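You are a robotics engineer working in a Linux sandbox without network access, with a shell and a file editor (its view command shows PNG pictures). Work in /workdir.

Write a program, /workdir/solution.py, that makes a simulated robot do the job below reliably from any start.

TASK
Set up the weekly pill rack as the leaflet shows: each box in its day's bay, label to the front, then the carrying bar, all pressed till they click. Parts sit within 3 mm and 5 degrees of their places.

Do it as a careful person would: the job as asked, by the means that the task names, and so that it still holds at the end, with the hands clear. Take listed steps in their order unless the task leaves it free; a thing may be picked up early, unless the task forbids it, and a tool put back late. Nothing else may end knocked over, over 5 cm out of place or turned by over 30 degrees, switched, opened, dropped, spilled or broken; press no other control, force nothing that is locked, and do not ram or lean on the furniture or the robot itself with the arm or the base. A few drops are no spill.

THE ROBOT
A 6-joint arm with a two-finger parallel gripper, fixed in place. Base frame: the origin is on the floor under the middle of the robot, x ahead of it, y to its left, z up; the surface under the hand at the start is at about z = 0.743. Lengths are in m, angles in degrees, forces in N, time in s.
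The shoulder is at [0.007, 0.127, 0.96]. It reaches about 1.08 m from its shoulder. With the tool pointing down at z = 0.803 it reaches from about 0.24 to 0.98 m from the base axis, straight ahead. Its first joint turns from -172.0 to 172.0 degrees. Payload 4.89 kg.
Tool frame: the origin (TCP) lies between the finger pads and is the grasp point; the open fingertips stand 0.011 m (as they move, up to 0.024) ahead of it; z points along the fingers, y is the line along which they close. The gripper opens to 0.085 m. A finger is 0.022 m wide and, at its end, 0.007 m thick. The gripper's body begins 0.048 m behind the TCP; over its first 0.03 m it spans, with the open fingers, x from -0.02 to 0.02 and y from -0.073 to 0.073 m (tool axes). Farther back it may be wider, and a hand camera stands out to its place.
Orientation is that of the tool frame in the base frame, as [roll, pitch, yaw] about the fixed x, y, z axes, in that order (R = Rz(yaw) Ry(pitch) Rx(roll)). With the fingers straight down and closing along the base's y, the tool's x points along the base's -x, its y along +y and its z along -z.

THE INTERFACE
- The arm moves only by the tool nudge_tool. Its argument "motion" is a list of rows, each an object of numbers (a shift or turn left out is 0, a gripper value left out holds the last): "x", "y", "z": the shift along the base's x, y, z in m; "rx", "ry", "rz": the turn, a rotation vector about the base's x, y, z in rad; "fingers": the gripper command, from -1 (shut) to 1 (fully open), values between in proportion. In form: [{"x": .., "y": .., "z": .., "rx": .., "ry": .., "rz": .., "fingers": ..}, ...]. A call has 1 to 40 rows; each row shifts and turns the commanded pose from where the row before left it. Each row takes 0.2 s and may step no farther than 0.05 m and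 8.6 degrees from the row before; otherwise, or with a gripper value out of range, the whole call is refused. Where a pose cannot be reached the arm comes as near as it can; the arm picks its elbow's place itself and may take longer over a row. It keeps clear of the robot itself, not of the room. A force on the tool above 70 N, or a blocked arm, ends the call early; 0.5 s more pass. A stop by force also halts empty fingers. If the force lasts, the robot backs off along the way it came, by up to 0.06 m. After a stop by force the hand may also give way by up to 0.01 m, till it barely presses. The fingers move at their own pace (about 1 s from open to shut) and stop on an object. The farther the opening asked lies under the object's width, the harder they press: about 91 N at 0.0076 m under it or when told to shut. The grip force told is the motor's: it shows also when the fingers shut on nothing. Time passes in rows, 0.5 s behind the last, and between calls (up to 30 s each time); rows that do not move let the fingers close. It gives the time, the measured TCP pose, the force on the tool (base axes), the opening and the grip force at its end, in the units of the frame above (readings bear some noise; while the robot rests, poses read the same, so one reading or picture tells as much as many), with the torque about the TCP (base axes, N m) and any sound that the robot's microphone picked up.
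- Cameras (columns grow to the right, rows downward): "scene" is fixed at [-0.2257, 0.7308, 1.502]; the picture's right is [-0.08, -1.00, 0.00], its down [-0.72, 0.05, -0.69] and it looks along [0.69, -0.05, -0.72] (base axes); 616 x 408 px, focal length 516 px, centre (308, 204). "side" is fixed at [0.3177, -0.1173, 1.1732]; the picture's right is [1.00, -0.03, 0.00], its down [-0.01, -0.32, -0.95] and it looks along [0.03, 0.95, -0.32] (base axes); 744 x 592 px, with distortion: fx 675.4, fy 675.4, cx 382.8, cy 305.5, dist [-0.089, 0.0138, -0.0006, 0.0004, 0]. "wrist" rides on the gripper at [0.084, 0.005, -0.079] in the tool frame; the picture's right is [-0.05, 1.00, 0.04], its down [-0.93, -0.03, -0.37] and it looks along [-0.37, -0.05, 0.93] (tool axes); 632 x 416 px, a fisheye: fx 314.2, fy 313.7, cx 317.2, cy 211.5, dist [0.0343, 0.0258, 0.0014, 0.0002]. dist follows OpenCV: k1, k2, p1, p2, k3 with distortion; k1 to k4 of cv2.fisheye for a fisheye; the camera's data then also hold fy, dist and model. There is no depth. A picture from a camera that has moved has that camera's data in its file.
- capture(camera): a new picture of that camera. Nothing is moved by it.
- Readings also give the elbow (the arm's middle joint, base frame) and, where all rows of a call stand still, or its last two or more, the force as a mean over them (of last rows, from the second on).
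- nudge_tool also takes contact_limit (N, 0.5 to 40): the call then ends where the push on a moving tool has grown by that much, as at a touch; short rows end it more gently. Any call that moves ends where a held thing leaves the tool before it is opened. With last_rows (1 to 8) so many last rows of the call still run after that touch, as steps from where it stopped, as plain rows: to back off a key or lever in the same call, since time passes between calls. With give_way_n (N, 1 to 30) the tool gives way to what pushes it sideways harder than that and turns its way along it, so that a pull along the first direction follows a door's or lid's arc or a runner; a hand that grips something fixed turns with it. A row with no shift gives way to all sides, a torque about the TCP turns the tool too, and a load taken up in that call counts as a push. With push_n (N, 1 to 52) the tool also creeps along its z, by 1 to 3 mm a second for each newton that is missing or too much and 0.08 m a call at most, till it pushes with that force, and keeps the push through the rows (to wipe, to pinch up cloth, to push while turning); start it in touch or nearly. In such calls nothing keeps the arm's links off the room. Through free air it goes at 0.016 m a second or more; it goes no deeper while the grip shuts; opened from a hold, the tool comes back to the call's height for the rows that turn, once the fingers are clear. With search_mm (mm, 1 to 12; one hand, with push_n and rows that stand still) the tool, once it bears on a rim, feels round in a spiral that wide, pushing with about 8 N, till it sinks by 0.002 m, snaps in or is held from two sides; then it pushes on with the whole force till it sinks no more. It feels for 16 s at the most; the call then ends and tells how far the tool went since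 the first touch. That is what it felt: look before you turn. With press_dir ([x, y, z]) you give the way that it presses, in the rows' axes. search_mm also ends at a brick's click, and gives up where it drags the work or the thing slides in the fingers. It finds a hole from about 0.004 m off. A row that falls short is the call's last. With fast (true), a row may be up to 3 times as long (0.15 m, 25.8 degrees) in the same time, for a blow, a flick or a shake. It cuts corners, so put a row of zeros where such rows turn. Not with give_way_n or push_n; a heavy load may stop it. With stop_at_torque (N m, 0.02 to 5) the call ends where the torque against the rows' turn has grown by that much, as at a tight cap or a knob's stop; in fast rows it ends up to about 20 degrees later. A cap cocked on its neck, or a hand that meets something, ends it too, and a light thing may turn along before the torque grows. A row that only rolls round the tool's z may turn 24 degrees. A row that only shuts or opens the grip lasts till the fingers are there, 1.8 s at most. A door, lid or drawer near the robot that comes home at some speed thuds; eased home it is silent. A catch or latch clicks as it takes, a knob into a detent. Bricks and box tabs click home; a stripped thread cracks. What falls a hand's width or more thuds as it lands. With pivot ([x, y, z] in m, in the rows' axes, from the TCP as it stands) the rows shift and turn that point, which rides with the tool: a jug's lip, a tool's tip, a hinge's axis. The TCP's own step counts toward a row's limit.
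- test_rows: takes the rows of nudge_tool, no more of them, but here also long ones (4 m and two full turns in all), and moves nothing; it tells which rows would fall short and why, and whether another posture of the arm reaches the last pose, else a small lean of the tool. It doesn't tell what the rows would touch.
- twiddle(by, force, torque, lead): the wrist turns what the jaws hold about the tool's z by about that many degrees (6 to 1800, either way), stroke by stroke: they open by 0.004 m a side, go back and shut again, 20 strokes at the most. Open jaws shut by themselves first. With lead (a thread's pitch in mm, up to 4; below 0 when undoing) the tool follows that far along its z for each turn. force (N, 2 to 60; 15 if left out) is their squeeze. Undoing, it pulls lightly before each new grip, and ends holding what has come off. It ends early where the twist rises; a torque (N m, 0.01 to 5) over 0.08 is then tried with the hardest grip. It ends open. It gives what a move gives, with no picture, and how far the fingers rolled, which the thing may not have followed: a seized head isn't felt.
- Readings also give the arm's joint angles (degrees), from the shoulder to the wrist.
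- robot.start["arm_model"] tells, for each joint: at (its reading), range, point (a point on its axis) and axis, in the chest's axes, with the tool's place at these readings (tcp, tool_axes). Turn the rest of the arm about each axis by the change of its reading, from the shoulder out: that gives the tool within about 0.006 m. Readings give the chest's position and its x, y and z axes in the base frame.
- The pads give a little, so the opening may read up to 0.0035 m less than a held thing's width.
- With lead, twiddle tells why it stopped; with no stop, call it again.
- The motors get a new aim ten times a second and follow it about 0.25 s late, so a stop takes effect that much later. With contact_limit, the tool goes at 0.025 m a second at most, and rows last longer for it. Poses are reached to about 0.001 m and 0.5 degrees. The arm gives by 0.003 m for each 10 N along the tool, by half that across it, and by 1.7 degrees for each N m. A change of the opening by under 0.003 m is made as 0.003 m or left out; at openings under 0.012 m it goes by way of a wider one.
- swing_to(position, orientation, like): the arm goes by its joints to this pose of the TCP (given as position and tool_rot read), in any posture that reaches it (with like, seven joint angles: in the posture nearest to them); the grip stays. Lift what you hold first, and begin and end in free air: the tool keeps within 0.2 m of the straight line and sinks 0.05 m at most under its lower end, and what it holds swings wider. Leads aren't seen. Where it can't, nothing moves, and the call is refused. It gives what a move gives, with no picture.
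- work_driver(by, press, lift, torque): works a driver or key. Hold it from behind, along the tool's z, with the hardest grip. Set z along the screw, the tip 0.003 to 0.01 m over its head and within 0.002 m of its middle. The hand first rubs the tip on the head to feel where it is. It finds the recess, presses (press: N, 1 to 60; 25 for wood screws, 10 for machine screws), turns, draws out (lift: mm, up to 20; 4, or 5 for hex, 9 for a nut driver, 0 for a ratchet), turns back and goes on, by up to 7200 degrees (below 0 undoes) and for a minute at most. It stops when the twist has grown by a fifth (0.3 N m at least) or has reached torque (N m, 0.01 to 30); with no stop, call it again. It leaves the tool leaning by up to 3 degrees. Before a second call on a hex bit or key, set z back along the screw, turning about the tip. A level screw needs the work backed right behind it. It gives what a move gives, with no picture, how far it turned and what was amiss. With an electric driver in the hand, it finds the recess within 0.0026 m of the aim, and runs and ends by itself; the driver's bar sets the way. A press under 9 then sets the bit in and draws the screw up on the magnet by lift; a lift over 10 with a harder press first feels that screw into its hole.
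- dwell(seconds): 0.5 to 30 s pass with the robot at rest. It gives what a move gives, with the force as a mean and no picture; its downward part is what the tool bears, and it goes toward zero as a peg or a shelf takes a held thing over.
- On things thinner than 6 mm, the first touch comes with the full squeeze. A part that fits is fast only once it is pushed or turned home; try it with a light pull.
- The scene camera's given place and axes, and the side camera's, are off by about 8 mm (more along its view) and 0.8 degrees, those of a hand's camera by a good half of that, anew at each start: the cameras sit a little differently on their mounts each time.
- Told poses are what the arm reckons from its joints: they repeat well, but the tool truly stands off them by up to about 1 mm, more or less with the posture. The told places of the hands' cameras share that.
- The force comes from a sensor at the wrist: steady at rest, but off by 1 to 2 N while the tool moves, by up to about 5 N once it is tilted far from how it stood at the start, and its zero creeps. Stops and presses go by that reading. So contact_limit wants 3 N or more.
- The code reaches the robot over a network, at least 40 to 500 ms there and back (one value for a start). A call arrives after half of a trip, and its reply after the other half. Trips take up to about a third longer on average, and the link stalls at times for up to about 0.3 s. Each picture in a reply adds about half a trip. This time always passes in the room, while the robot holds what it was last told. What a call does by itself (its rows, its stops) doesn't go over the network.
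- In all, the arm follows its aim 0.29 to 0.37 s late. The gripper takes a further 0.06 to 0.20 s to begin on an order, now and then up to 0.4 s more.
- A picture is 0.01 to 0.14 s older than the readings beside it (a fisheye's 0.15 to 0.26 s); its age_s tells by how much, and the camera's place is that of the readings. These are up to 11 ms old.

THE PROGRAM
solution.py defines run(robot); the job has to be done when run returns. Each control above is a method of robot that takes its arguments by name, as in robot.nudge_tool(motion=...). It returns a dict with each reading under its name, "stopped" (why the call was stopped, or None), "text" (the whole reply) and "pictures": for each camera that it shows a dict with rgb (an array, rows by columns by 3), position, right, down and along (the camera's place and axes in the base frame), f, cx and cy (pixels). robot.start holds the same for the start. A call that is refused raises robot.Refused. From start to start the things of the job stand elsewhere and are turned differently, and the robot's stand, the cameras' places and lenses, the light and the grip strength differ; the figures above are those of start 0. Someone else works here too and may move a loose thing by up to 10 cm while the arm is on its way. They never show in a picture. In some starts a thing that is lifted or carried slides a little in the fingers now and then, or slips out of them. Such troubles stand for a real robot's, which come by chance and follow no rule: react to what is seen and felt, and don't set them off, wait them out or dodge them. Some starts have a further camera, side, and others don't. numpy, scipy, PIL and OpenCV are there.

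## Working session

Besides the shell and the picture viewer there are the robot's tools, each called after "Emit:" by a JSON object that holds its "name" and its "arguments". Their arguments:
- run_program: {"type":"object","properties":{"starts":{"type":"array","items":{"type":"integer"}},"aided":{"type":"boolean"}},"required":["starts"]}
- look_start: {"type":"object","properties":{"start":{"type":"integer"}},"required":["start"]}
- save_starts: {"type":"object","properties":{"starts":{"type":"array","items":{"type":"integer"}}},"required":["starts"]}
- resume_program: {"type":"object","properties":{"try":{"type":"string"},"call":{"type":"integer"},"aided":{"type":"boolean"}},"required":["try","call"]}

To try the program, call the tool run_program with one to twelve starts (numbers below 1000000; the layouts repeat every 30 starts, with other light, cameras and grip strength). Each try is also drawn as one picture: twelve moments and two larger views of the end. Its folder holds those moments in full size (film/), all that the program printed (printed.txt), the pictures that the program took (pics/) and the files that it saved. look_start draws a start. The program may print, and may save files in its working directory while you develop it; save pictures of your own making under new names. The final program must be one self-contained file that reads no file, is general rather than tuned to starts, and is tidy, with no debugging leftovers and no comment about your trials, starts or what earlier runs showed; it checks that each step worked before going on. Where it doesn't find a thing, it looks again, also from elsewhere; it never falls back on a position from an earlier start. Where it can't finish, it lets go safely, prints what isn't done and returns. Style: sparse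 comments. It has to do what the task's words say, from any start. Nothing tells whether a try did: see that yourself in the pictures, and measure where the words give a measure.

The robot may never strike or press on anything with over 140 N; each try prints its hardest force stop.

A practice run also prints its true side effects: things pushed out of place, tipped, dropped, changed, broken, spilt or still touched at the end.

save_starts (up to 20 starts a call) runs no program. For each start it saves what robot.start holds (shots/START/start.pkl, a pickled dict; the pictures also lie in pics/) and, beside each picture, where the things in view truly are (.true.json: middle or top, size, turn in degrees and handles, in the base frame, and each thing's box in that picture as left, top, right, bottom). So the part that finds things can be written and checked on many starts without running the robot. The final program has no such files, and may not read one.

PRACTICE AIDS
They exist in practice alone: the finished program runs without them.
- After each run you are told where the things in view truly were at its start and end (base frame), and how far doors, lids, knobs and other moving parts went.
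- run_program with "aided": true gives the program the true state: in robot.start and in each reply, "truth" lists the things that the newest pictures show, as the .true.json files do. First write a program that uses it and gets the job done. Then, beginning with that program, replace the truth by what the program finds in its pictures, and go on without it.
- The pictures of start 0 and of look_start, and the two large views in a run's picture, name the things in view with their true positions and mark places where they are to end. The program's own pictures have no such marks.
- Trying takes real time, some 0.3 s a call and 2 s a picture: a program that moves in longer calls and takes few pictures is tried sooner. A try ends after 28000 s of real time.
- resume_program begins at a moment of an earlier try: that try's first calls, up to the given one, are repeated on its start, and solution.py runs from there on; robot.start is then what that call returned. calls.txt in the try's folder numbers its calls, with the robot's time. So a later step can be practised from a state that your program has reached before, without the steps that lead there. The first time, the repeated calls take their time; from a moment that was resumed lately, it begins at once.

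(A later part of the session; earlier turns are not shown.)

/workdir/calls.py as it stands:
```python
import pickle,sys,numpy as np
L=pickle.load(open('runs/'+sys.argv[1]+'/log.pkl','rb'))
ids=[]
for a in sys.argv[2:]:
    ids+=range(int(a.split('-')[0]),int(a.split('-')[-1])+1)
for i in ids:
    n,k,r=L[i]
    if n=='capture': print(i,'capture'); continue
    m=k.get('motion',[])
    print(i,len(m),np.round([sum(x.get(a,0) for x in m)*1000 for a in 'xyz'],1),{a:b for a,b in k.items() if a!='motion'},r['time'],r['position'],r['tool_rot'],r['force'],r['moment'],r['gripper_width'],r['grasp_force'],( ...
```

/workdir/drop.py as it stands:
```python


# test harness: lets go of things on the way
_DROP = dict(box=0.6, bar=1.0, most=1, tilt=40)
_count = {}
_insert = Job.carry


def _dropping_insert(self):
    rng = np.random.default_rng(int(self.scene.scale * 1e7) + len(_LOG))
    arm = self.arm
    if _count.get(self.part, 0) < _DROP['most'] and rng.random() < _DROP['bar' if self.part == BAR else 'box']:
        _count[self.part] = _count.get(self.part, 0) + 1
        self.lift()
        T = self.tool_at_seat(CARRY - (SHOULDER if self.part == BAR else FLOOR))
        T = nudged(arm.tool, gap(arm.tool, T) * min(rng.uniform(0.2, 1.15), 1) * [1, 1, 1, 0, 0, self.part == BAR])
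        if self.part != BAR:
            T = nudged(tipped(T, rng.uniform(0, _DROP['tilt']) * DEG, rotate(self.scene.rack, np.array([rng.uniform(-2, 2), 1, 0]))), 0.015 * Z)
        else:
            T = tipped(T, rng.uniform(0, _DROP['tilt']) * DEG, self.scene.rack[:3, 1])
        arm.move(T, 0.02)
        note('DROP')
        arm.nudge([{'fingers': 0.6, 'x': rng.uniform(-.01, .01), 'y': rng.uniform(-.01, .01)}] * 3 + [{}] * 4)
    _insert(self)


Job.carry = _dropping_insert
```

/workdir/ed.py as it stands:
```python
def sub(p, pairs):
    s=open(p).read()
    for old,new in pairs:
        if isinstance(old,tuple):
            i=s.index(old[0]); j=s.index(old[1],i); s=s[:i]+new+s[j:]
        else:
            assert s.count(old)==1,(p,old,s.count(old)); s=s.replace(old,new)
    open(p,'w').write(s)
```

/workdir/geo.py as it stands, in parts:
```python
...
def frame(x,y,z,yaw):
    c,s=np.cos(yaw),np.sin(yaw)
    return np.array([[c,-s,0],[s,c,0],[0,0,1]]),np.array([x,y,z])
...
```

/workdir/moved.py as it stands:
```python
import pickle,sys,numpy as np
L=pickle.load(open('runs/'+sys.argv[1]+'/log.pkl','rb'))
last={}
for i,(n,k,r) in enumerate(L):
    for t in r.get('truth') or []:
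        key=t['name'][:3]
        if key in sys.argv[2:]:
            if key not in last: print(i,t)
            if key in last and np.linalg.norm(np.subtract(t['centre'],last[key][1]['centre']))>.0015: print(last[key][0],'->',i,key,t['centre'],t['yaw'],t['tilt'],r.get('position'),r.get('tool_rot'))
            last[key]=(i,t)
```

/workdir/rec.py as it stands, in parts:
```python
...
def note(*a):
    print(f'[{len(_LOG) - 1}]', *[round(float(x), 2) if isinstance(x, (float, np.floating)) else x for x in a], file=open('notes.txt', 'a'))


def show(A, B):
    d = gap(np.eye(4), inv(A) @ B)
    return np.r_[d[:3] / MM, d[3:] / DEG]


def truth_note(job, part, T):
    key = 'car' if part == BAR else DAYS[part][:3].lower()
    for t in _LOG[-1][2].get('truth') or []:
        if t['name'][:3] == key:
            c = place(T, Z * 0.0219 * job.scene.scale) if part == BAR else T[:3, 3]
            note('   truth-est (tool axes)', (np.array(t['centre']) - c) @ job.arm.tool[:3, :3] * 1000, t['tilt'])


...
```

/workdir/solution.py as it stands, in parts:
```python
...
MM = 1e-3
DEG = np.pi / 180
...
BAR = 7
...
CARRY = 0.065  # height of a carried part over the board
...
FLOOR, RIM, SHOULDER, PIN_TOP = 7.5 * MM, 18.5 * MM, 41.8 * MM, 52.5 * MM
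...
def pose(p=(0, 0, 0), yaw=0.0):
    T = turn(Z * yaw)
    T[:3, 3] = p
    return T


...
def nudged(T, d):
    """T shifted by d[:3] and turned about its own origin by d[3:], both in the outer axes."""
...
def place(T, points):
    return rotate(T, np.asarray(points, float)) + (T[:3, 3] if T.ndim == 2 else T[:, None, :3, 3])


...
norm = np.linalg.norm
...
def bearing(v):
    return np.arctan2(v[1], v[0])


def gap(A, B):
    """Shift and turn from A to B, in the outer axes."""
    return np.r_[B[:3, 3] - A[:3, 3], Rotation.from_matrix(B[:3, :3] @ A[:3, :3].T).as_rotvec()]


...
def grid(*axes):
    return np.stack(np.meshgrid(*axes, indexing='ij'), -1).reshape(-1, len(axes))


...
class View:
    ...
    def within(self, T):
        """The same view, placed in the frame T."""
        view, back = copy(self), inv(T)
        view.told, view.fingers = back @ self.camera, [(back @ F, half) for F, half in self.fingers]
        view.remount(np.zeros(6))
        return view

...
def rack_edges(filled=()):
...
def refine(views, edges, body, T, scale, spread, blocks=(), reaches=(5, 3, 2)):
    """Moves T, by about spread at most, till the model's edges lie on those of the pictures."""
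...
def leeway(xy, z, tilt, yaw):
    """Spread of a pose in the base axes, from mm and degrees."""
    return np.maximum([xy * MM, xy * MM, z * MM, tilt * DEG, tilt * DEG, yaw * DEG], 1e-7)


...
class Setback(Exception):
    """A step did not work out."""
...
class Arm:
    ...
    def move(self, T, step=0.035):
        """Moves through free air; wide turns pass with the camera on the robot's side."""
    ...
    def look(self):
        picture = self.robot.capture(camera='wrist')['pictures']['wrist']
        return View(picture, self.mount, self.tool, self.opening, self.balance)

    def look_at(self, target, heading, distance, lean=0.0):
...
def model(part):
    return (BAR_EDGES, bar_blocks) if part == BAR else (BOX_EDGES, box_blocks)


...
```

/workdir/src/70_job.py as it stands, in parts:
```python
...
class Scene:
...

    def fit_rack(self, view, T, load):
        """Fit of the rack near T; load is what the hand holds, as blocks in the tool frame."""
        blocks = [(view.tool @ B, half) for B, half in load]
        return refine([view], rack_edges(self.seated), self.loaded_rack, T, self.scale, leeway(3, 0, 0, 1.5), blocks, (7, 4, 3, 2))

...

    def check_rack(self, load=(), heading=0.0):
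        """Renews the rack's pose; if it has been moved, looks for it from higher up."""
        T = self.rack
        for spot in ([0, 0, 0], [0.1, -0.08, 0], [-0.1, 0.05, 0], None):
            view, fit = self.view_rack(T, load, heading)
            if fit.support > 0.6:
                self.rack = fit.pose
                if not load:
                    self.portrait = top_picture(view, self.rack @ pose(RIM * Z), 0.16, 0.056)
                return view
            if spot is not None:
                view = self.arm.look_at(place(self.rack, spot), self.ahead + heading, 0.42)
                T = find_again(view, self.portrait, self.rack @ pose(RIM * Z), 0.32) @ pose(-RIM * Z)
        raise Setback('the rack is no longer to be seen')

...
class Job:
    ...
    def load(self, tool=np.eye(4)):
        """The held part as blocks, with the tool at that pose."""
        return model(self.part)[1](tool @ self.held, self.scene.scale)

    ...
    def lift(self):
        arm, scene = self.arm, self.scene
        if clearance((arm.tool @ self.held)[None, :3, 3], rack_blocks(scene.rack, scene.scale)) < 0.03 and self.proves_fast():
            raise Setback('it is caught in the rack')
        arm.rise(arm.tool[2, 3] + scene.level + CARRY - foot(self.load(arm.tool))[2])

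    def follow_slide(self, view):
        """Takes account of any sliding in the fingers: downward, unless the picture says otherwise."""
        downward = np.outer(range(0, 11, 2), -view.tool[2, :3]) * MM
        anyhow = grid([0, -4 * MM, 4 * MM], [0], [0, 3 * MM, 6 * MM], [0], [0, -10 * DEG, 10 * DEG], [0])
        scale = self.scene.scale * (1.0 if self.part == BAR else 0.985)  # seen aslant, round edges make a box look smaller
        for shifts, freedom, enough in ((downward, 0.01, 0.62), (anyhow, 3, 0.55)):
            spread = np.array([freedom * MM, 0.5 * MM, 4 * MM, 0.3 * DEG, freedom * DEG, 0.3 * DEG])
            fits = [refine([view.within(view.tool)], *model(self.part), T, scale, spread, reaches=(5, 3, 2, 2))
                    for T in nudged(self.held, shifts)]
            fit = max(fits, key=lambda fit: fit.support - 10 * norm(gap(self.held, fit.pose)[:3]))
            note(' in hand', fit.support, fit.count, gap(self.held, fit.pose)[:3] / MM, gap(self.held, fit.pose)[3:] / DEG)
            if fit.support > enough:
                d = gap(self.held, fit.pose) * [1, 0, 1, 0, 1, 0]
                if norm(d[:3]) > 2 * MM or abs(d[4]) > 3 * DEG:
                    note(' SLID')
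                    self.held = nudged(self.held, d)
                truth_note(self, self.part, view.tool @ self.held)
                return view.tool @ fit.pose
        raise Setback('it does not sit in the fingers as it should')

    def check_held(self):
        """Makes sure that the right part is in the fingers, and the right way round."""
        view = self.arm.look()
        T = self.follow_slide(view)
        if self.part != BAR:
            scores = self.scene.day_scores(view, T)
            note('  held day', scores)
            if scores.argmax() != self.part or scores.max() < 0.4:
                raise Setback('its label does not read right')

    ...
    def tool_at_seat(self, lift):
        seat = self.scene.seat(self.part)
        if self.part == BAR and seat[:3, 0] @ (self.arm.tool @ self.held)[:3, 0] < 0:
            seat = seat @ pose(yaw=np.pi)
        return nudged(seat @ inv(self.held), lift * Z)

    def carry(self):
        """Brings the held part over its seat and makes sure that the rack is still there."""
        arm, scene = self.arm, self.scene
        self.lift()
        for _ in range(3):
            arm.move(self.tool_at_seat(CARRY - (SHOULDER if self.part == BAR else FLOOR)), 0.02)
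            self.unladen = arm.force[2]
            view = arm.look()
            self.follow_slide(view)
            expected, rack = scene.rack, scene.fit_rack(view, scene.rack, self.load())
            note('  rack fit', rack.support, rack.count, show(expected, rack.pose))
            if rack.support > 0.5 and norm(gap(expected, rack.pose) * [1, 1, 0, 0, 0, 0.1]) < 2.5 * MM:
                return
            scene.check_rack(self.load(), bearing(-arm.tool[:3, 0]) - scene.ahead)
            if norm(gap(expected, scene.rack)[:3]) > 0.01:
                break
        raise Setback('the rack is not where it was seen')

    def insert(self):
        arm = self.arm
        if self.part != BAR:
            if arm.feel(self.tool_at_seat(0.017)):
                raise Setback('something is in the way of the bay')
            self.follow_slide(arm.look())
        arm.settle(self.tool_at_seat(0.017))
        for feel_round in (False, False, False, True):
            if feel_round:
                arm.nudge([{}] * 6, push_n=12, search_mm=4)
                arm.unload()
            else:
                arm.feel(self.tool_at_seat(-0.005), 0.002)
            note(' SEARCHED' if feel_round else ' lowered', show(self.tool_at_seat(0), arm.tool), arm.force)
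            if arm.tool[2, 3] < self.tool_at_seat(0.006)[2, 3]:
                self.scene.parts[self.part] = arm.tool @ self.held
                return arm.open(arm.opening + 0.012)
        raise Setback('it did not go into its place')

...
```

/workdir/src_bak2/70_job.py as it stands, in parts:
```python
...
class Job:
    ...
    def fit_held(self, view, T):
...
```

```bash
cd /workdir && sed -n '/Wednesday/,/Thursday/p' runs/013_start16/notes.txt | grep -v "  day" | cut -c1-140 | head -50; python moved.py 013_start16 wed | cut -c1-140 | head -6; echo; sed -n '/carrying/,$p' runs/013_start18/notes.txt | grep -v "  day" | cut -c1-140; grep -h "in hand\|SLID\|SEARCH" runs/013*/notes.txt | cut -c1-60 | awk '{printf "%s | ", $0; if (NR%2==0) print ""}'
```

```text
[124] Wednesday box
[126]  grip 0.01 48.03 13.0 [ 0. -0. -1.] False
[129]  above 0.92 0.99 101 [-0.21 -0.15  0.47 -0.   -0.    0.34]
[129]    truth-est (tool axes) [ 0.03 -0.33  1.57] 0
[132] SETBACK the fingers did not get hold of it
[136]   rack view 0.96 256 [-0.05  0.34  0.   -0.    0.   -0.  ] [0.45 0.59 0.73 0.67 0.51 0.39]
[144]  examined 0.89 273 [150.46  74.96  15.74] [ 0. -0.  1.]
[144]  grip 0.01 48.03 13.0 [ 0. -0. -1.] False
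[147]  above 0.9 0.96 98 [-0.08 -0.01 -0.03 -0.   -0.   -0.01]
[147]    truth-est (tool axes) [-0.22  0.27  1.45] 0
[153]  grasped 49.27 27.1 [ 0.42  0.   21.65]
[154]  in hand 0.97 74 [ 0.   -0.02  0.25] [-0.05  0.   -0.09]
[154]    truth-est (tool axes) [-0.22  0.36  1.45] 0
[154]   held day [ 0.04  0.17  0.81 -0.09 -0.06 -0.05 -0.02]
[154] MOVED [34.1  0.   0.   0.   0.   0. ]
[157]  in hand 0.94 76 [0.02 0.05 3.29] [-0.11  0.   -0.05]
[157]  SLID
[157]    truth-est (tool axes) [-0.42 -0.02  1.26] 1
[157]   rack fit 0.47 79 [ 0.24  0.06 -0.    0.   -0.   -0.02]
[159]   rack view 0.91 138 [ 0.34 -0.09 -0.    0.    0.   -0.03] []
[161]  in hand 0.94 82 [-0.01  0.23 -0.17] [-0.15 -0.    0.06]
[161]    truth-est (tool axes) [-0.58 -0.8   1.16] 0
[161]   rack fit 0.51 88 [-0.63  0.24 -0.    0.   -0.    0.05]
[163]  in hand 0.91 79 [-0.    0.26  0.02] [-0.16  0.   -0.11]
[163]    truth-est (tool axes) [-0.76  0.07  1.26] 0
[164]  lowered [ 0.18  0.33 -0.72  0.1   0.    0.24] [1.2 0.2 2.4]
[169]  touch 0.8
[170]  press 15 [ 0.1 -2.7 15.5] 0.4 0
[171]  press 25 [-2.  -5.  25.7] 0.2 0
[172]  press 35 [-3.1 -4.1 35. ] 0.1 0
[173]  press 45 [-3.9 -3.1 44.7] 0.1 0
[174]  press 52 [-2.4 -2.1 51.8] 0.0 0
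[175]  press 58 [-2.7 -2.5 56. ] 0.0 0
[177]    STOPPED stopped in row 3: the held thing left the tool; the commanded pose is now the measured one
[179] SETBACK it did not click
[182]   rack view 0.87 230 [-34.31   0.38   0.    -0.     0.     0.05] [0.51 0.66 0.87 0.53 0.42 0.24]
[184]   rack view 0.84 224 [-34.14   0.67   0.    -0.     0.     0.06] [0.36 0.51 0.61 0.56 0.54 0.43]
[192]  examined 0.84 203 [-0.08 -0.56 22.98] [0. 0. 1.]
[192]  grip 0.03 48.03 13.0 [ 0. -0. -1.] False
[195]  above 0.85 0.84 68 [ 0.06 -0.06 -0.   -0.   -0.   -0.07]
[195]    truth-est (tool axes) [0.71 0.21 0.71] 0
[198]  grasped 49.27 26.0 [ 0.11  0.   21.89]
[199]  in hand 0.74 61 [0.   0.09 0.11] [ 0.14 -0.   -0.16]
[199]    truth-est (tool axes) [0.71 0.01 0.71] 0
[199]   held day [ 0.08  0.12  0.79 -0.11  0.03 -0.11 -0.04]
[203]  in hand 0.84 69 [0.02 0.32 0.3 ] [ 0.42  0.   -0.09]
[203]    truth-est (tool axes) [ 0.49 -0.16  1.11] 1
[203]   rack fit 0.95 138 [-0.3  -0.13 -0.    0.   -0.   -0.09]
[205]  in hand 0.79 63 [-0.01  0.15 -0.05] [ 0.38  0.   -0.15]
[205]    truth-est (tool axes) [ 0.85 -0.    0.71] 0
0 {'name': 'wednesday pill box', 'centre': [0.683, 0.506, 0.754], 'size': [0.028, 0.048, 0.031], 'yaw': 2.0, 'tilt': 0, 'foot_top_z': [0.739
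129 -> 130 wed [0.618, 0.544, 0.754] 4.0 0 [0.6833, 0.5065, 0.7765] [-180.0, 0.0, -178.6]
154 -> 155 wed [0.618, 0.544, 0.819] 4.0 0 [0.6179, 0.5438, 0.8411] [-179.9, -0.2, -176.0]
155 -> 156 wed [0.463, 0.608, 0.815] -49.0 1 [0.463, 0.6081, 0.8412] [-179.9, 0.2, 131.2]
157 -> 158 wed [0.512, 0.557, 0.848] -49.0 1 [0.5118, 0.5571, 0.8734] [-179.8, 0.2, 131.2]
159 -> 160 wed [0.462, 0.606, 0.819] -49.0 0 [0.4625, 0.6065, 0.8451] [179.8, -0.2, 131.1]

[403] carrying bar
[409]  examined 0.94 575 [ 24.26 128.33   0.88] [-0.   -0.01  1.  ]
[409]  grip 0.03 12.69 13.0 [ 0.    0.01 -1.  ] False
[412]  above 0.87 0.77 119 [ 0.03  0.05 -0.27  1.39  0.04 -0.03]
[412]    truth-est (tool axes) [ 0.65 -0.49  0.47] 0
[416]  grasped 12.91 40.1 [-0.44  0.   41.32]
[417]  in hand 0.93 56 [0.   0.12 1.31] [-0.02 -0.    0.1 ]
[417]    truth-est (tool axes) [ 0.81 -0.02  0.49] 1
[417] MOVED [-12.16  29.46   0.     0.     0.    -1.68]
[420]  in hand 0.85 51 [-0.    0.53  1.  ] [ 0.4  -0.   -0.02]
[420]    truth-est (tool axes) [0.1  0.07 0.88] 1
[420]   rack fit 0.22 13 [ 0.11 -3.07  0.   -0.   -0.    1.96]
[422]   rack view 0.12 9 [ 0.06  1.73  0.    0.    0.   -2.08] []
[426]   rack view 0.18 13 [ 21.38 -38.35   0.    -0.     0.     5.48] []
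[430]   rack view 0.14 10 [ -92.93 -131.3    -0.      0.     -0.     89.28] []
[434]   rack view 0.25 19 [ 27.04 -39.4   -0.     0.    -0.     1.2 ] []
[434] SETBACK the rack is no longer to be seen
[437]  set aside -6.89
[445]   rack view 0.19 31 [-33.84   3.11  -0.    -0.    -0.     1.66] [0.15 0.17 0.19 0.16 0.14 0.12]
[449]   rack view 0.96 158 [ 13.04 -28.97   0.    -0.     0.     1.7 ] [0.48 0.58 0.73 0.72 0.57 0.47]
[455]  examined 0.98 603 [ -17.19 -149.56   -7.51] [-0.   -0.01  1.  ]
[455]  grip 0.03 12.69 13.0 [ 0.   -0.01 -1.  ] False
[458]  above 0.95 0.82 129 [-0.03 -0.13 -0.11 -0.15 -0.03  0.02]
[458]    truth-est (tool axes) [0.02 0.66 0.25] 0
[463]  grasped 12.91 40.0 [-0.36  0.   41.05]
[464]  in hand 0.83 49 [-0.02 -0.07 -1.12] [ 0.57 -0.    0.21]
[464]    truth-est (tool axes) [0.06 0.57 0.25] 1
[467]  in hand 0.75 44 [ 0.04  0.23 -3.04] [ 0.19 -0.   -0.02]
[467]  SLID
[467]    truth-est (tool axes) [0.05 0.17 3.79] 1
[467]   rack fit 0.97 66 [-0.05  0.38 -0.    0.    0.   -0.12]
[470]    heard snap
[470]  lowered [-0.26  0.26 -3.2  -0.3   0.12  0.14] [-0.4  0.7 -1.4]
[475]  touch -0.06
[476]  press 15 [-2.8 -0.6 15.6] 0.04 1
[477]    STOPPED stopped in row 4: the held thing left the tool; the commanded pose is now the measured one
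[481]   rack view 0.95 153 [-0.06 -0.12  0.   -0.    0.   -0.02] [0.49 0.6  0.73 0.73 0.59 0.5 ]
[481]  seated 0.94 263 [ 0.38  0.07 -0.32  0.27  0.3   0.01]
[39]  in hand 1.0 76 [ 0.71  0.1  -0.26] [-0.01  0.    0.07] | [42]  in hand 0.97 76 [ 0.34  0.24 -0.1 ] [0.12 0.   0.  ] | 
[78]  in hand 0.81 66 [0.01 0.33 0.01] [-0.14  0.    0.13] | [81]  in hand 0.99 78 [-0.02  0.37 -0.97] [ 0.05 -0.    0.06 | 
[83]  in hand 0.95 71 [ 0.01  0.42 -0.55] [-0.08  0.    0.25 | [106]  in hand 0.94 76 [ 0.   -0.12 -0.48] [-0.23  0.   -0.1 | 
[109]  in hand 0.93 70 [ 0.    0.13 -0.19] [-0.09  0.   -0.1 | [111]  in hand 0.88 67 [-0.01 -0.02 -0.27] [-0.13  0.   -0.2 | 
[154]  in hand 0.97 74 [ 0.   -0.02  0.25] [-0.05  0.   -0.0 | [157]  in hand 0.94 76 [0.02 0.05 3.29] [-0.11  0.   -0.05] | 
[157]  SLID | [161]  in hand 0.94 82 [-0.01  0.23 -0.17] [-0.15 -0.    0.0 | 
[163]  in hand 0.91 79 [-0.    0.26  0.02] [-0.16  0.   -0.1 | [199]  in hand 0.74 61 [0.   0.09 0.11] [ 0.14 -0.   -0.16] | 
[203]  in hand 0.84 69 [0.02 0.32 0.3 ] [ 0.42  0.   -0.09] | [205]  in hand 0.79 63 [-0.01  0.15 -0.05] [ 0.38  0.   -0.1 | 
[226]  in hand 0.95 74 [0.   0.03 0.53] [0.35 0.   0.08] | [230]  in hand 0.95 77 [-0.01  0.5  -0.36] [0.21 0.   0.12] | 
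[232]  in hand 0.81 67 [0.   0.12 0.38] [0.37 0.   0.2 ] | [257]  in hand 0.96 73 [-0.   -0.02 -0.1 ] [0.16 0.   0.01] | 
[260]  in hand 0.93 70 [-0.   -0.07 -0.29] [-0.12  0.   -0.1 | [262]  in hand 0.9 73 [ 0.   -0.2  -0.22] [-0.21  0.    0.2  | 
[288]  in hand 0.93 74 [ 0.    0.21 -0.7 ] [-0.3   0.    0.0 | [292]  in hand 0.91 75 [-0.02 -0.03 -0.04] [-0.39  0.   -0.  | 
[326]  in hand 0.87 68 [ 0.    0.11 -0.16] [ 0.17  0.   -0.1 | [350]  in hand 0.89 67 [-0.    0.07  0.09] [-0.03  0.   -0.0 | 
[353]  in hand 0.95 71 [-0.   -0.03 -0.29] [ 0.13  0.   -0.0 | [355]  in hand 0.81 66 [-0.   -0.25 -0.19] [-0.06  0.    0.0 | 
[378]  in hand 0.92 70 [ 0.   -0.01  0.46] [ 0.02  0.   -0.1 | [381]  in hand 0.78 63 [ 0.02 -0.47  0.7 ] [-0.18  0.    0.0 | 
[383]  in hand 0.93 75 [ 0.   -0.19  0.42] [-0.17  0.    0.0 | [408]  in hand 0.74 53 [0.   0.16 0.68] [-0.91 -0.    0.1 ] | 
[411]  in hand 0.74 54 [-0.02  0.19  0.2 ] [-0.18  0.   -0.1 | [446]  in hand 0.74 50 [-0.02  0.04 -0.2 ] [ 0.3  -0.    0.0 | 
[449]  in hand 0.75 54 [ 0.   -0.1   0.49] [-0.37 -0.    0.2 | [57]  in hand 0.94 68 [ 0.   -0.09 -0.03] [ 0.5   0.   -0.05 | 
[60]  in hand 0.87 65 [0.   0.3  0.48] [ 0.56  0.   -0.05] | [99]  in hand 0.94 67 [-0.   -0.1  -0.26] [-0.1   0.    0.01 | 
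[102]  in hand 0.92 68 [ 0.    0.26 -0.32] [0.19 0.   0.04] | [104]  in hand 0.79 58 [-0.01  0.28 -0.46] [ 0.22  0.   -0.0 | 
[132]  in hand 0.93 65 [-0.03  0.16 -0.17] [-0.    0.    0.0 | [135]  in hand 0.94 66 [ 0.   -0.01 -0.53] [ 0.24  0.   -0.0 | 
[137]  in hand 0.89 63 [0.   0.05 0.28] [ 0.2   0.   -0.06] | [165]  in hand 0.81 61 [ 0.01 -0.4   0.29] [ 0.07  0.   -0.0 | 
[168]  in hand 0.73 54 [-0.   -0.43  0.33] [-0.19  0.   -0.0 | [170]  in hand 0.7 51 [ 0.   -0.26  0.72] [-0.42  0.    0.02 | 
[210]  in hand 0.79 58 [ 0.    0.4  -0.49] [ 0.05  0.   -0.0 | [214]  in hand 0.93 69 [-0.    0.23 -0.37] [0.27 0.   0.02] | 
[216]  in hand 0.78 57 [0.02 0.41 0.03] [0.1  0.   0.01] | [240]  in hand 0.84 61 [-0.   -0.09 -0.85] [ 0.12  0.   -0.2 | 
[244]  in hand 0.89 64 [-0.    0.15 -2.49] [ 0.03  0.   -0.2 | [244]  SLID | 
[246]  in hand 0.79 56 [ 0.   -0.01  0.03] [-0.09  0.    0.  | [273]  in hand 0.98 64 [ 0.17  0.16 -0.8 ] [0.01 0.   0.08] | 
[276]  in hand 0.98 61 [ 0.    0.19 -1.  ] [0.11 0.   0.08] | [278]  in hand 0.95 59 [-0.    0.3  -1.15] [-0.03  0.    0.0 | 
[305]  in hand 0.88 67 [ 0.   -0.16 -0.24] [-0.24  0.    0.2 | [309]  in hand 0.99 72 [-0.   -0.22 -0.65] [-0.39  0.    0.1 | 
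[345]  in hand 0.87 66 [-0.02 -0.32 -0.47] [-0.18  0.   -0.0 | [348]  in hand 0.91 69 [ 0.   -0.09 -0.62] [-0.42  0.    0.0 | 
[350]  in hand 0.9 66 [-0.    0.01 -1.04] [-0.28 -0.    0.05 | [355]  SEARCHED [ 5.68  0.46 -1.49  0.2   1.    0.1 ] [-0.9  | 
[381]  in hand 0.91 67 [-0.01 -0.43 -0.16] [-0.33  0.    0.0 | [384]  in hand 0.92 67 [-0.    0.02 -0.86] [-0.41 -0.    0.0 | 
[386]  in hand 0.89 68 [-0.    0.01 -0.79] [-0.26  0.    0.1 | [390]  SEARCHED [ 4.04 -0.61 -1.76 -0.1   0.5   0.07] [ 0.4  | 
[417]  in hand 0.93 56 [0.   0.12 1.31] [-0.02 -0.    0.1 ] | [420]  in hand 0.85 51 [-0.    0.53  1.  ] [ 0.4  -0.   -0.0 | 
[464]  in hand 0.83 49 [-0.02 -0.07 -1.12] [ 0.57 -0.    0.2 | [467]  in hand 0.75 44 [ 0.04  0.23 -3.04] [ 0.19 -0.   -0.0 | 
[467]  SLID | 
```

```bash
cd /workdir && sed -n '/Thursday/,/carrying/p' runs/013_start18/notes.txt | grep -v "  day\|held day\|press\|STOPP" | cut -c1-140; python calls.py 013_start18 349-356 385-391; python moved.py 013_start18 sat sun | cut -c1-130
```

```text
[231] Thursday box
[233]  grip 0.03 48.86 13.0 [ 0. -0. -1.] False
[236]  above 0.76 0.75 76 [ 0.22 -0.19 -0.24 -0.    0.   -0.2 ]
[236]    truth-est (tool axes) [ 0.05  0.75 -0.81] 0
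[239]  grasped 49.24 32.7 [ 0.34 -0.   22.01]
[240]  in hand 0.84 61 [-0.   -0.09 -0.85] [ 0.12  0.   -0.2 ]
[240]    truth-est (tool axes) [ 0.06  0.56 -0.8 ] 0
[244]  in hand 0.89 64 [-0.    0.15 -2.49] [ 0.03  0.   -0.25]
[244]  SLID
[244]    truth-est (tool axes) [-0.26 -0.24  1.38] 1
[244]   rack fit 0.93 90 [ 0.    0.25 -0.    0.   -0.   -0.03]
[246]  in hand 0.79 56 [ 0.   -0.01  0.03] [-0.09  0.    0.  ]
[246]    truth-est (tool axes) [-0.12 -0.24  0.98] 1
[248]  lowered [ 0.32  0.17 -3.33  0.1   0.2   0.07] [-0.1 -0.1  1.2]
[253]  touch 2.02
[256]    heard snap
[262]   rack view 0.94 215 [ 0.27  0.16  0.   -0.    0.   -0.  ] [0.37 0.52 0.7  0.64 0.4  0.21]
[262]  seated 0.92 67 [ 0.37  0.44 -0.42  0.16  0.06  0.48]
[262] Friday box
[264]  grip 0.03 48.86 13.0 [-0.09 -0.   -1.  ] False
[267]  above 0.86 0.79 81 [-0.11 -0.11 -0.1   0.   -0.   -0.13]
[267]    truth-est (tool axes) [-0.14  0.18 -0.81] 0
[272]  grasped 48.73 32.4 [-0.01  0.   21.8 ]
[273]  in hand 0.98 64 [ 0.17  0.16 -0.8 ] [0.01 0.   0.08]
[273]    truth-est (tool axes) [-0.14  0.36 -0.81] 0
[276]  in hand 0.98 61 [ 0.    0.19 -1.  ] [0.11 0.   0.08]
[276]    truth-est (tool axes) [-0.14  0.03 -0.8 ] 1
[276]   rack fit 0.94 146 [-0.4  -0.02 -0.    0.    0.   -0.04]
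[278]  in hand 0.95 59 [-0.    0.3  -1.15] [-0.03  0.    0.09]
[278]    truth-est (tool axes) [-0.36  0.56 -0.29] 0
[283]  lowered [-0.03  0.06 -1.03 -0.08  0.1   0.27] [0.5 0.1 0. ]
[288]  touch 2.02
[291]    heard snap
[297]   rack view 0.95 194 [-0.46  0.1  -0.   -0.    0.    0.01] [0.35 0.46 0.65 0.57 0.36 0.28]
[297]  seated 0.9 65 [ 0.86  0.96 -1.69  0.52  0.23  0.02]
[297] Saturday box
[299]  grip 0.02 48.86 13.0 [ 0.  0. -1.] False
[302]  above 0.75 0.79 81 [0.21 0.1  0.22 0.   0.   0.33]
[302]    truth-est (tool axes) [ 0.5   0.47 -0.46] 0
[304]  grasped 49.24 30.6 [ 0.03 -0.   20.96]
[305]  in hand 0.88 67 [ 0.   -0.16 -0.24] [-0.24  0.    0.23]
[305]    truth-est (tool axes) [ 0.49  0.48 -0.46] 0
[305] MOVED [-61.67 -45.4    0.     0.     0.    -6.24]
[309]  in hand 0.99 72 [-0.   -0.22 -0.65] [-0.39  0.    0.19]
[309]    truth-est (tool axes) [-0.25 -0.37  0.44] 0
[309]   rack fit 0.05 3 [ 0.01  0.15 -0.    0.    0.   -1.28]
[311]   rack view 0.12 9 [-2.19 -3.35 -0.   -0.   -0.    2.38] []
[315]   rack view 0.19 16 [69.41 47.79 -0.   -0.    0.    7.42] []
[319]   rack view 0.62 54 [62.39 52.58 -0.    0.   -0.    6.31] []
[319] SETBACK the rack is not where it was seen
[322]  set aside -7.19
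[330]   rack view 0.6 123 [ 0.24  0.09  0.   -0.    0.   -0.06] [0.36 0.4  0.49 0.41 0.27 0.26]
[338]  examined 0.83 254 [  -0.38 -179.33    7.51] [-0. -0.  1.]
[338]  grip 0.0 48.86 13.0 [ 0. -0. -1.] False
[341]  above 0.82 0.77 79 [ 0.02  0.01 -0.02 -0.   -0.    0.16]
[341]    truth-est (tool axes) [ 0.65 -0.55 -0.36] 0
[344]  grasped 49.24 30.0 [ 0.22  0.   21.56]
[345]  in hand 0.87 66 [-0.02 -0.32 -0.47] [-0.18  0.   -0.03]
[345]    truth-est (tool axes) [-0.05  0.25 -0.36] 0
[348]  in hand 0.91 69 [ 0.   -0.09 -0.62] [-0.42  0.    0.04]
[348]    truth-est (tool axes) [-0.07 -0.39 -0.26] 1
[348]   rack fit 0.79 48 [-1.61  0.04 -0.    0.    0.   -0.1 ]
[350]  in hand 0.9 66 [-0.    0.01 -1.04] [-0.28 -0.    0.05]
[350]    truth-est (tool axes) [ 0.14 -0.56 -0.06] 1
[352]  lowered [ -0.33   0.31 -11.49   0.1    0.4    0.1 ] [-0.6  0.   0.4]
[353]  lowered [ -0.26   0.38 -11.49   0.1    0.4    0.1 ] [-0.6 -0.1  0.7]
[354]  lowered [ -0.19   0.17 -11.49   0.1    0.3    0.1 ] [-0.6 -0.6  0.9]
[355]  SEARCHED [ 5.68  0.46 -1.49  0.2   1.    0.1 ] [-0.9 -0.6  2.5]
[360]  touch 1.92
[363]    heard snap
[369]   rack view 0.64 118 [-0.95  0.32  0.   -0.    0.    0.07] [0.37 0.39 0.58 0.45 0.34 0.32]
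[369]  seated 0.6 43 [-0.3   0.32 -0.09 -0.01  0.16  0.59]
[369] Sunday box
[371]  grip 0.01 48.86 13.0 [ 0. -0. -1.] False
[374]  above 0.94 0.96 98 [-0.1  -0.15  0.48  0.   -0.    0.22]
[374]    truth-est (tool axes) [-0.06  0.32  0.12] 0
[380]  grasped 49.24 30.9 [ 0.48 -0.   21.59]
[381]  in hand 0.91 67 [-0.01 -0.43 -0.16] [-0.33  0.    0.03]
[381]    truth-est (tool axes) [-0.02 -0.18  0.12] 0
[384]  in hand 0.92 67 [-0.    0.02 -0.86] [-0.41 -0.    0.06]
[384]    truth-est (tool axes) [-0.16  0.04  0.31] 1
[384]   rack fit 0.78 47 [-0.01  0.41 -0.    0.    0.   -0.18]
[386]  in hand 0.89 68 [-0.    0.01 -0.79] [-0.26  0.    0.12]
[386]    truth-est (tool axes) [-0.37 -0.03  0.61] 1
[387]  lowered [ -0.57  -0.05 -11.66   0.1   -0.1    0.17] [-0.5 -0.5  1.1]
[388]  lowered [ -0.64   0.02 -11.66   0.1   -0.1    0.17] [-0.6  0.   0.6]
[389]  lowered [ -0.64   0.02 -11.66   0.1   -0.1    0.17] [-0.4 -0.2  0.2]
[390]  SEARCHED [ 4.04 -0.61 -1.76 -0.1   0.5   0.07] [ 0.4 -0.5  1.1]
[395]  touch 2.22
[397]    heard snap
[403]   rack view 0.94 155 [-4.04 -0.09  0.   -0.    0.   -0.05] [0.49 0.57 0.68 0.69 0.59 0.46]
[403]  seated 0.94 65 [ 0.65  0.52 -0.85  0.14  0.42 -0.29]
[403] carrying bar
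349 13 [ -0.1   0.4 -40.8] {'contact_limit': 4} 726.2 [0.4736, 0.5752, 0.8015] [-180.0, 0.2, 135.7] [0.0, -0.7, 0.4] [0.11, 0.01, -0.02] 0.0488 30.7  
350 capture
351 3 [0.6 0.4 0. ] {} 728.3 [0.4744, 0.5757, 0.8018] [-180.0, 0.2, 135.7] [-0.5, -0.4, 0.2] [0.06, -0.06, -0.02] 0.0488 30.5  
352 14 [ -0.2  -0.1 -22.3] {'contact_limit': 4} 730.3 [0.4747, 0.5756, 0.796] [-179.9, -0.4, 135.7] [-0.6, 0.0, 0.4] [0.0, -0.06, -0.01] 0.0488 30.1 stopped in row 6: the force on the tool changed by as much a 
353 11 [ -0.5   0.  -16.5] {'contact_limit': 4} 731.6 [0.4747, 0.5757, 0.796] [-179.9, -0.4, 135.7] [-0.6, -0.1, 0.7] [0.03, -0.07, -0.01] 0.0488 30.4 stopped in row 3: the force on the tool changed by as much a 
354 11 [ -0.5  -0.1 -16.5] {'contact_limit': 4} 733.0 [0.4745, 0.5756, 0.796] [-179.9, -0.3, 135.7] [-0.6, -0.6, 0.9] [0.09, -0.05, 0.0] 0.0488 30.5 stopped in row 3: the force on the tool changed by as much a 
355 6 [0 0 0] {'push_n': 12, 'search_mm': 4} 740.4 [0.4705, 0.5799, 0.786] [-179.8, -1.0, 135.7] [-0.9, -0.6, 2.5] [0.08, -0.08, -0.04] 0.0488 30.5 stopped in row 6: it sank and bears again, or is held from t 
356 2 [0 0 0] {} 742.0 [0.4705, 0.5799, 0.7861] [-179.8, -1.0, 135.7] [-0.5, -0.3, 0.5] [0.03, -0.06, -0.03] 0.0605 0.0  
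385 13 [ -0.3  -0.6 -40.4] {'contact_limit': 4} 800.3 [0.4991, 0.552, 0.8012] [-179.9, 0.1, 135.7] [0.1, -0.3, 0.0] [0.04, 0.04, -0.02] 0.0488 31.7  
386 capture
387 13 [ -0.2   0.2 -21.7] {'contact_limit': 4} 802.8 [0.4993, 0.5518, 0.7962] [-179.9, 0.1, 135.7] [-0.5, -0.5, 1.1] [0.08, -0.04, -0.02] 0.0488 31.0 stopped in row 5: the force on the tool changed by as much a 
388 11 [ -0.4   0.4 -16.7] {'contact_limit': 4} 804.1 [0.4994, 0.5518, 0.7962] [-179.9, 0.1, 135.7] [-0.6, 0.0, 0.6] [0.03, -0.08, -0.02] 0.0488 31.6 stopped in row 3: the force on the tool changed by as much a 
389 11 [ -0.5   0.4 -16.7] {'contact_limit': 4} 805.4 [0.4994, 0.5518, 0.7962] [-179.9, 0.1, 135.7] [-0.4, -0.2, 0.2] [0.02, -0.06, -0.02] 0.0488 31.5 stopped in row 3: the force on the tool changed by as much a 
390 6 [0 0 0] {'push_n': 12, 'search_mm': 4} 812.1 [0.4956, 0.5546, 0.7863] [179.9, -0.5, 135.8] [0.4, -0.5, 1.1] [0.03, 0.04, -0.01] 0.0488 31.5 stopped in row 6: it sank and bears again, or is held from t 
391 2 [0 0 0] {} 813.7 [0.4956, 0.5547, 0.7864] [179.9, -0.5, 135.8] [-0.3, -0.5, 0.5] [0.06, -0.03, -0.02] 0.0605 0.0  
0 {'name': 'saturday pill box', 'centre': [0.383, 0.828, 0.756], 'size': [0.028, 0.049, 0.031], 'yaw': 128.0, 'tilt': 0, 'foot_top
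0 {'name': 'sunday pill box', 'centre': [0.573, 0.437, 0.756], 'size': [0.028, 0.049, 0.031], 'yaw': 2.0, 'tilt': 0, 'foot_top_z':
305 -> 306 sat [0.384, 0.829, 0.82] 128.0 0 [0.3841, 0.8288, 0.8408] [179.9, 0.1, -51.3]
306 -> 307 sat [0.386, 0.707, 0.82] 61.0 0 [0.3859, 0.707, 0.8407] [179.9, 0.1, -118.4]
307 -> 308 sat [0.389, 0.585, 0.821] -51.0 0 [0.3892, 0.5854, 0.8424] [-179.9, -0.1, 129.5]
309 -> 310 sat [0.359, 0.635, 0.843] -51.0 0 [0.3597, 0.6356, 0.8634] [-179.9, -0.1, 129.5]
311 -> 312 sat [0.319, 0.704, 1.03] -51.0 0 [0.3195, 0.7041, 1.0506] [-179.9, -0.1, 129.5]
313 -> 314 sat [0.44, 0.614, 0.843] -45.0 0 [0.4407, 0.6143, 0.8638] [179.9, 0.0, 135.5]
315 -> 316 sat [0.323, 0.575, 1.03] -51.0 1 [0.3229, 0.5756, 1.051] [-179.8, 0.4, 129.3]
317 -> 318 sat [0.439, 0.622, 0.842] -45.0 0 [0.4392, 0.6219, 0.8627] [179.7, 0.0, 135.6]
319 -> 320 sat [0.299, 0.495, 0.842] -45.0 0 [0.2993, 0.495, 0.8633] [179.9, -0.3, 135.6]
320 -> 321 sat [0.299, 0.495, 0.82] 45.0 0 [0.2993, 0.4951, 0.8408] [179.7, 0.1, -134.3]
321 -> 322 sat [0.299, 0.495, 0.748] 46.0 0 [0.2993, 0.4955, 0.7686] [179.8, 0.1, -134.2]
345 -> 346 sat [0.299, 0.496, 0.82] 45.0 0 [0.299, 0.496, 0.8414] [-179.9, -0.5, -134.8]
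346 -> 347 sat [0.474, 0.575, 0.821] -44.0 1 [0.4743, 0.5752, 0.8423] [179.9, 0.2, 136.2]
348 -> 349 sat [0.473, 0.575, 0.78] -44.0 1 [0.4736, 0.5752, 0.8015] [-180.0, 0.2, 135.7]
351 -> 352 sat [0.474, 0.576, 0.774] -44.0 0 [0.4747, 0.5756, 0.796] [-179.9, -0.4, 135.7]
354 -> 355 sat [0.47, 0.58, 0.765] -44.0 0 [0.4705, 0.5799, 0.786] [-179.8, -1.0, 135.7]
381 -> 382 sun [0.573, 0.437, 0.82] 2.0 0 [0.574, 0.4369, 0.8418] [180.0, -0.4, -177.9]
382 -> 383 sun [0.499, 0.553, 0.82] -44.0 1 [0.4992, 0.5528, 0.8419] [-179.9, 0.1, 136.2]
384 -> 385 sun [0.499, 0.552, 0.779] -44.0 1 [0.4991, 0.552, 0.8012] [-179.9, 0.1, 135.7]
386 -> 387 sun [0.499, 0.552, 0.774] -44.0 1 [0.4993, 0.5518, 0.7962] [-179.9, 0.1, 135.7]
389 -> 390 sun [0.495, 0.555, 0.765] -44.0 0 [0.4956, 0.5546, 0.7863] [179.9, -0.5, 135.8]
```

```bash
cd /workdir && python - <<'E'
from ed import sub
sub('src/70_job.py',[
(('    def fit_rack','    def check_rack'),'''    def fit_rack(self, view, T, load, reaches=(7, 4, 3, 2)):
        """Fit of the rack near T; load is what the hand holds, as blocks in the tool frame."""
        blocks = [(view.tool @ B, half) for B, half in load]
        return refine([view], rack_edges(self.seated), self.loaded_rack, T, self.scale, leeway(3, 0, 0, 1.5), blocks, reaches)

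    def view_rack(self, T, load, heading):
        """Looks at the rack near T; as the bays are alike, a middling fit is also tried farther along."""
        for _ in range(2):
            view = self.arm.look_at(place(T, RIM * Z), bearing(T[:3, 1]) + heading, 0.2)
            fit = self.fit_rack(view, T, load)
            if fit.support < 0.85:
                shifted = (self.fit_rack(view, fit.pose @ pose(x * MM * X), load, (4, 2)) for x in range(-111, 112, 3))
                fit = max(fit, *shifted, key=lambda other: other.support + 0.05 * (other is fit))
            note('  rack view', fit.support, fit.count, show(self.rack, fit.pose))
            if fit.support < 0.6 or norm(gap(T, fit.pose)[:3]) < 0.015:
                break
            T = fit.pose
        return view, fit

'''),
(('    def carry','    def insert'),'''    def carry(self):
        """Brings the held part over its seat and makes sure that the rack is still there."""
        arm, scene, expected = self.arm, self.scene, self.scene.rack
        height = CARRY - (SHOULDER if self.part == BAR else FLOOR)
        self.lift()
        arm.move(self.tool_at_seat(height), 0.02)
        self.unladen = arm.force[2]
        view = arm.look()
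        self.follow_slide(view)
        rack = scene.fit_rack(view, expected, self.load())
        note('  rack fit', rack.support, rack.count, show(expected, rack.pose))
        if rack.support < 0.6 or norm(gap(expected, rack.pose) * [1, 1, 0, 0, 0, 0.1]) > 2.5 * MM:
            scene.check_rack(self.load(), bearing(-arm.tool[:3, 0]) - scene.ahead)
            if norm(gap(expected, scene.rack)[:3]) > 0.01:
                raise Setback('the rack has been moved')
            arm.move(self.tool_at_seat(height), 0.02)

'''),
(('    def follow_slide','    def check_held'),'''    def fit_held(self, view, shifts, freedom):
        """The best fit of the held part in the tool frame, tried from each of these shifts."""
        scale = self.scene.scale * (1.0 if self.part == BAR else 0.985)  # seen aslant, round edges make a box look smaller
        spread = np.array([freedom * MM, 0.5 * MM, 4 * MM, 0.3 * DEG, freedom * DEG, 0.3 * DEG])
        fits = [refine([view.within(view.tool)], *model(self.part), T, scale, spread, reaches=(5, 3, 2, 2))
                for T in nudged(self.held, shifts)]
        fit = max(fits, key=lambda fit: fit.support - 15 * norm(gap(self.held, fit.pose)[:3]))
        note(' in hand', fit.support, fit.count, gap(self.held, fit.pose)[:3] / MM, gap(self.held, fit.pose)[3:] / DEG)
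        return fit

    def follow_slide(self, view):
        """Takes account of any sliding in the fingers: downward, unless the picture says otherwise."""
        fit = self.fit_held(view, np.outer(range(0, 11, 2), -view.tool[2, :3]) * MM, 0.01)
        slid = fit.pose[2, 3] > self.held[2, 3] + 2 * MM
        if fit.support < 0.6:
            fit = self.fit_held(view, grid([0, -4 * MM, 4 * MM], [0], [0, 3 * MM, 6 * MM], [0], [0, -10 * DEG, 10 * DEG], [0]), 3)
            slid = True
        if fit.support < 0.55:
            raise Setback('it does not sit in the fingers as it should')
        if slid:
            note(' SLID')
            self.held = nudged(self.held, gap(self.held, fit.pose) * [1, 0, 1, 0, 1, 0])
        truth_note(self, self.part, view.tool @ self.held)
        return view.tool @ fit.pose

'''),
])
E
cat src/*.py rec.py drop.py > solution.py; python -c "import solution"
```

```text
(no output)
```

Emit:
{"name": "run_program", "arguments": {"starts": [9,14,20], "aided": true}}

```text
start 9: the program ran to its end; ended at 1569 s after 764 calls; force stops 0; side effects: none; picture: runs/014_start9/film.png
truly, at the start (base frame, m): monday pill box middle [0.382, 0.723, 0.769], turned -57.0 degrees; tuesday pill box middle [0.519, 0.764, 0.769], turned -105.0 degrees; wednesday pill box middle [0.763, 0.459, 0.769], turned 118.0 degrees; thursday pill box middle [0.832, 0.443, 0.769], turned -152.0 degrees; friday pill box middle [0.729, 0.335, 0.769], turned -113.0 degrees; saturday pill box middle [0.479, 0.824, 0.769], turned -19.0 degrees; sunday pill box middle [0.426, 0.666, 0.769], turned -129.0 degrees; carrying bar middle [0.672, 0.612, 0.775], turned 128.0 degrees
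truly, at the end (base frame, m): monday pill box middle [0.503, 0.618, 0.777], turned -49.0 degrees; tuesday pill box middle [0.527, 0.591, 0.777], turned -49.0 degrees; wednesday pill box middle [0.55, 0.564, 0.777], turned -49.0 degrees; thursday pill box middle [0.573, 0.538, 0.777], turned -49.0 degrees; friday pill box middle [0.596, 0.511, 0.777], turned -49.0 degrees; saturday pill box middle [0.619, 0.484, 0.777], turned -49.0 degrees; sunday pill box middle [0.642, 0.458, 0.777], turned -49.0 degrees; carrying bar middle [0.573, 0.538, 0.817], turned 131.0 degrees; weighted week rack middle [0.566, 0.532, 0.78], turned -49.0 degrees; grey project board middle [0.61, 0.57, 0.749], turned -49.0 degrees; pill rack leaflet middle [0.792, 0.793, 0.878], turned -56.0 degrees
Monday box: it slipped out of the fingers
Wednesday box: it slipped out of the fingers
Wednesday box: the hand met something on its way down
Thursday box: it slipped out of the fingers
Friday box: it slipped out of the fingers
Saturday box: it slipped out of the fingers
Sunday box: it slipped out of the fingers
carrying bar: it slipped out of the fingers
All seven boxes and the carrying bar have clicked home.

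start 14: the program ran to its end; ended at 1605 s after 664 calls; force stops 0; side effects: none; picture: runs/014_start14/film.png
truly, at the start (base frame, m): monday pill box middle [0.293, 0.789, 0.764], turned -148.0 degrees; tuesday pill box middle [0.357, 0.885, 0.764], turned 107.0 degrees; wednesday pill box middle [0.697, 0.463, 0.764], turned 94.0 degrees; thursday pill box middle [0.344, 0.756, 0.764], turned 130.0 degrees; friday pill box middle [0.416, 0.848, 0.764], turned 58.0 degrees; saturday pill box middle [0.756, 0.529, 0.764], turned 26.0 degrees; sunday pill box middle [0.701, 0.582, 0.764], turned -7.0 degrees; carrying bar middle [0.569, 0.74, 0.77], turned 134.0 degrees
truly, at the end (base frame, m): monday pill box middle [0.428, 0.715, 0.772], turned -43.0 degrees; tuesday pill box middle [0.453, 0.692, 0.772], turned -42.0 degrees; wednesday pill box middle [0.479, 0.669, 0.772], turned -43.0 degrees; thursday pill box middle [0.504, 0.646, 0.772], turned -42.0 degrees; friday pill box middle [0.529, 0.622, 0.772], turned -43.0 degrees; saturday pill box middle [0.555, 0.599, 0.772], turned -42.0 degrees; sunday pill box middle [0.747, 0.729, 0.755], turned -52.0 degrees; carrying bar middle [0.569, 0.74, 0.77], turned 134.0 degrees; weighted week rack middle [0.498, 0.639, 0.775], turned -42.0 degrees; grey project board middle [0.535, 0.68, 0.745], turned -42.0 degrees; pill rack leaflet middle [0.656, 0.951, 0.873], turned -50.0 degrees
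Monday box: it slipped out of the fingers
Tuesday box: it slipped out of the fingers
Thursday box: it slipped out of the fingers
Sunday box: it slipped out of the fingers
Sunday box: the hand met something on its way down
Sunday box: the hand met something on its way down
Sunday box: the hand met something on its way down
Sunday box: the hand met something on its way down
Sunday box: the hand met something on its way down
Sunday box: the hand met something on its way down
Sunday box: the hand met something on its way down
Sunday box: the hand met something on its way down
Sunday box: the hand met something on its way down
Sunday box: the hand met something on its way down
Sunday box: the hand met something on its way down
Sunday box: the hand met something on its way down
Sunday box: the hand met something on its way down
Sunday box: the hand met something on its way down
Sunday box: the hand met something on its way down
Stopped: Sunday box could not be fitted
Not done: Sunday box, carrying bar

start 20: the program ran to its end; ended at 1308 s after 664 calls; force stops 0; side effects: none; picture: runs/014_start20/film.png
truly, at the start (base frame, m): monday pill box middle [0.27, 0.867, 0.769], turned -22.0 degrees; tuesday pill box middle [0.599, 0.585, 0.769], turned -47.0 degrees; wednesday pill box middle [0.264, 0.777, 0.769], turned -21.0 degrees; thursday pill box middle [0.58, 0.44, 0.769], turned -77.0 degrees; friday pill box middle [0.205, 0.807, 0.769], turned -52.0 degrees; saturday pill box middle [0.333, 0.841, 0.769], turned 128.0 degrees; sunday pill box middle [0.643, 0.54, 0.769], turned 1.0 degrees; carrying bar middle [0.479, 0.734, 0.775], turned 141.0 degrees; weighted week rack middle [0.389, 0.635, 0.78], turned -45.0 degrees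; grey project board middle [0.425, 0.671, 0.749], turned -45.0 degrees
truly, at the end (base frame, m): monday pill box middle [0.32, 0.717, 0.777], turned -45.0 degrees; tuesday pill box middle [0.345, 0.692, 0.777], turned -45.0 degrees; wednesday pill box middle [0.371, 0.667, 0.777], turned -45.0 degrees; thursday pill box middle [0.396, 0.642, 0.777], turned -45.0 degrees; friday pill box middle [0.421, 0.617, 0.777], turned -45.0 degrees; saturday pill box middle [0.446, 0.592, 0.777], turned -45.0 degrees; sunday pill box middle [0.471, 0.567, 0.777], turned -45.0 degrees; carrying bar middle [0.429, 0.688, 0.765], turned 138.0 degrees; weighted week rack middle [0.389, 0.635, 0.78], turned -45.0 degrees; grey project board middle [0.425, 0.671, 0.749], turned -45.0 degrees; pill rack leaflet middle [0.586, 0.836, 0.878], turned -45.0 degrees
Monday box: it slipped out of the fingers
Monday box: the fingers did not get hold of it
Tuesday box: it slipped out of the fingers
Wednesday box: it slipped out of the fingers
Saturday box: it slipped out of the fingers
Sunday box: it slipped out of the fingers
carrying bar: it slipped out of the fingers
carrying bar: there is no room for the fingers
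carrying bar: there is no room for the fingers
carrying bar: there is no room for the fingers
carrying bar: there is no room for the fingers
carrying bar: there is no room for the fingers
carrying bar: there is no room for the fingers
carrying bar: there is no room for the fingers
carrying bar: there is no room for the fingers
carrying bar: there is no room for the fingers
carrying bar: there is no room for the fingers
carrying bar: there is no room for the fingers
carrying bar: there is no room for the fingers
carrying bar: there is no room for the fingers
carrying bar: there is no room for the fingers
carrying bar: there is no room for the fingers
Stopped: carrying bar could not be fitted
Not done: carrying bar
```

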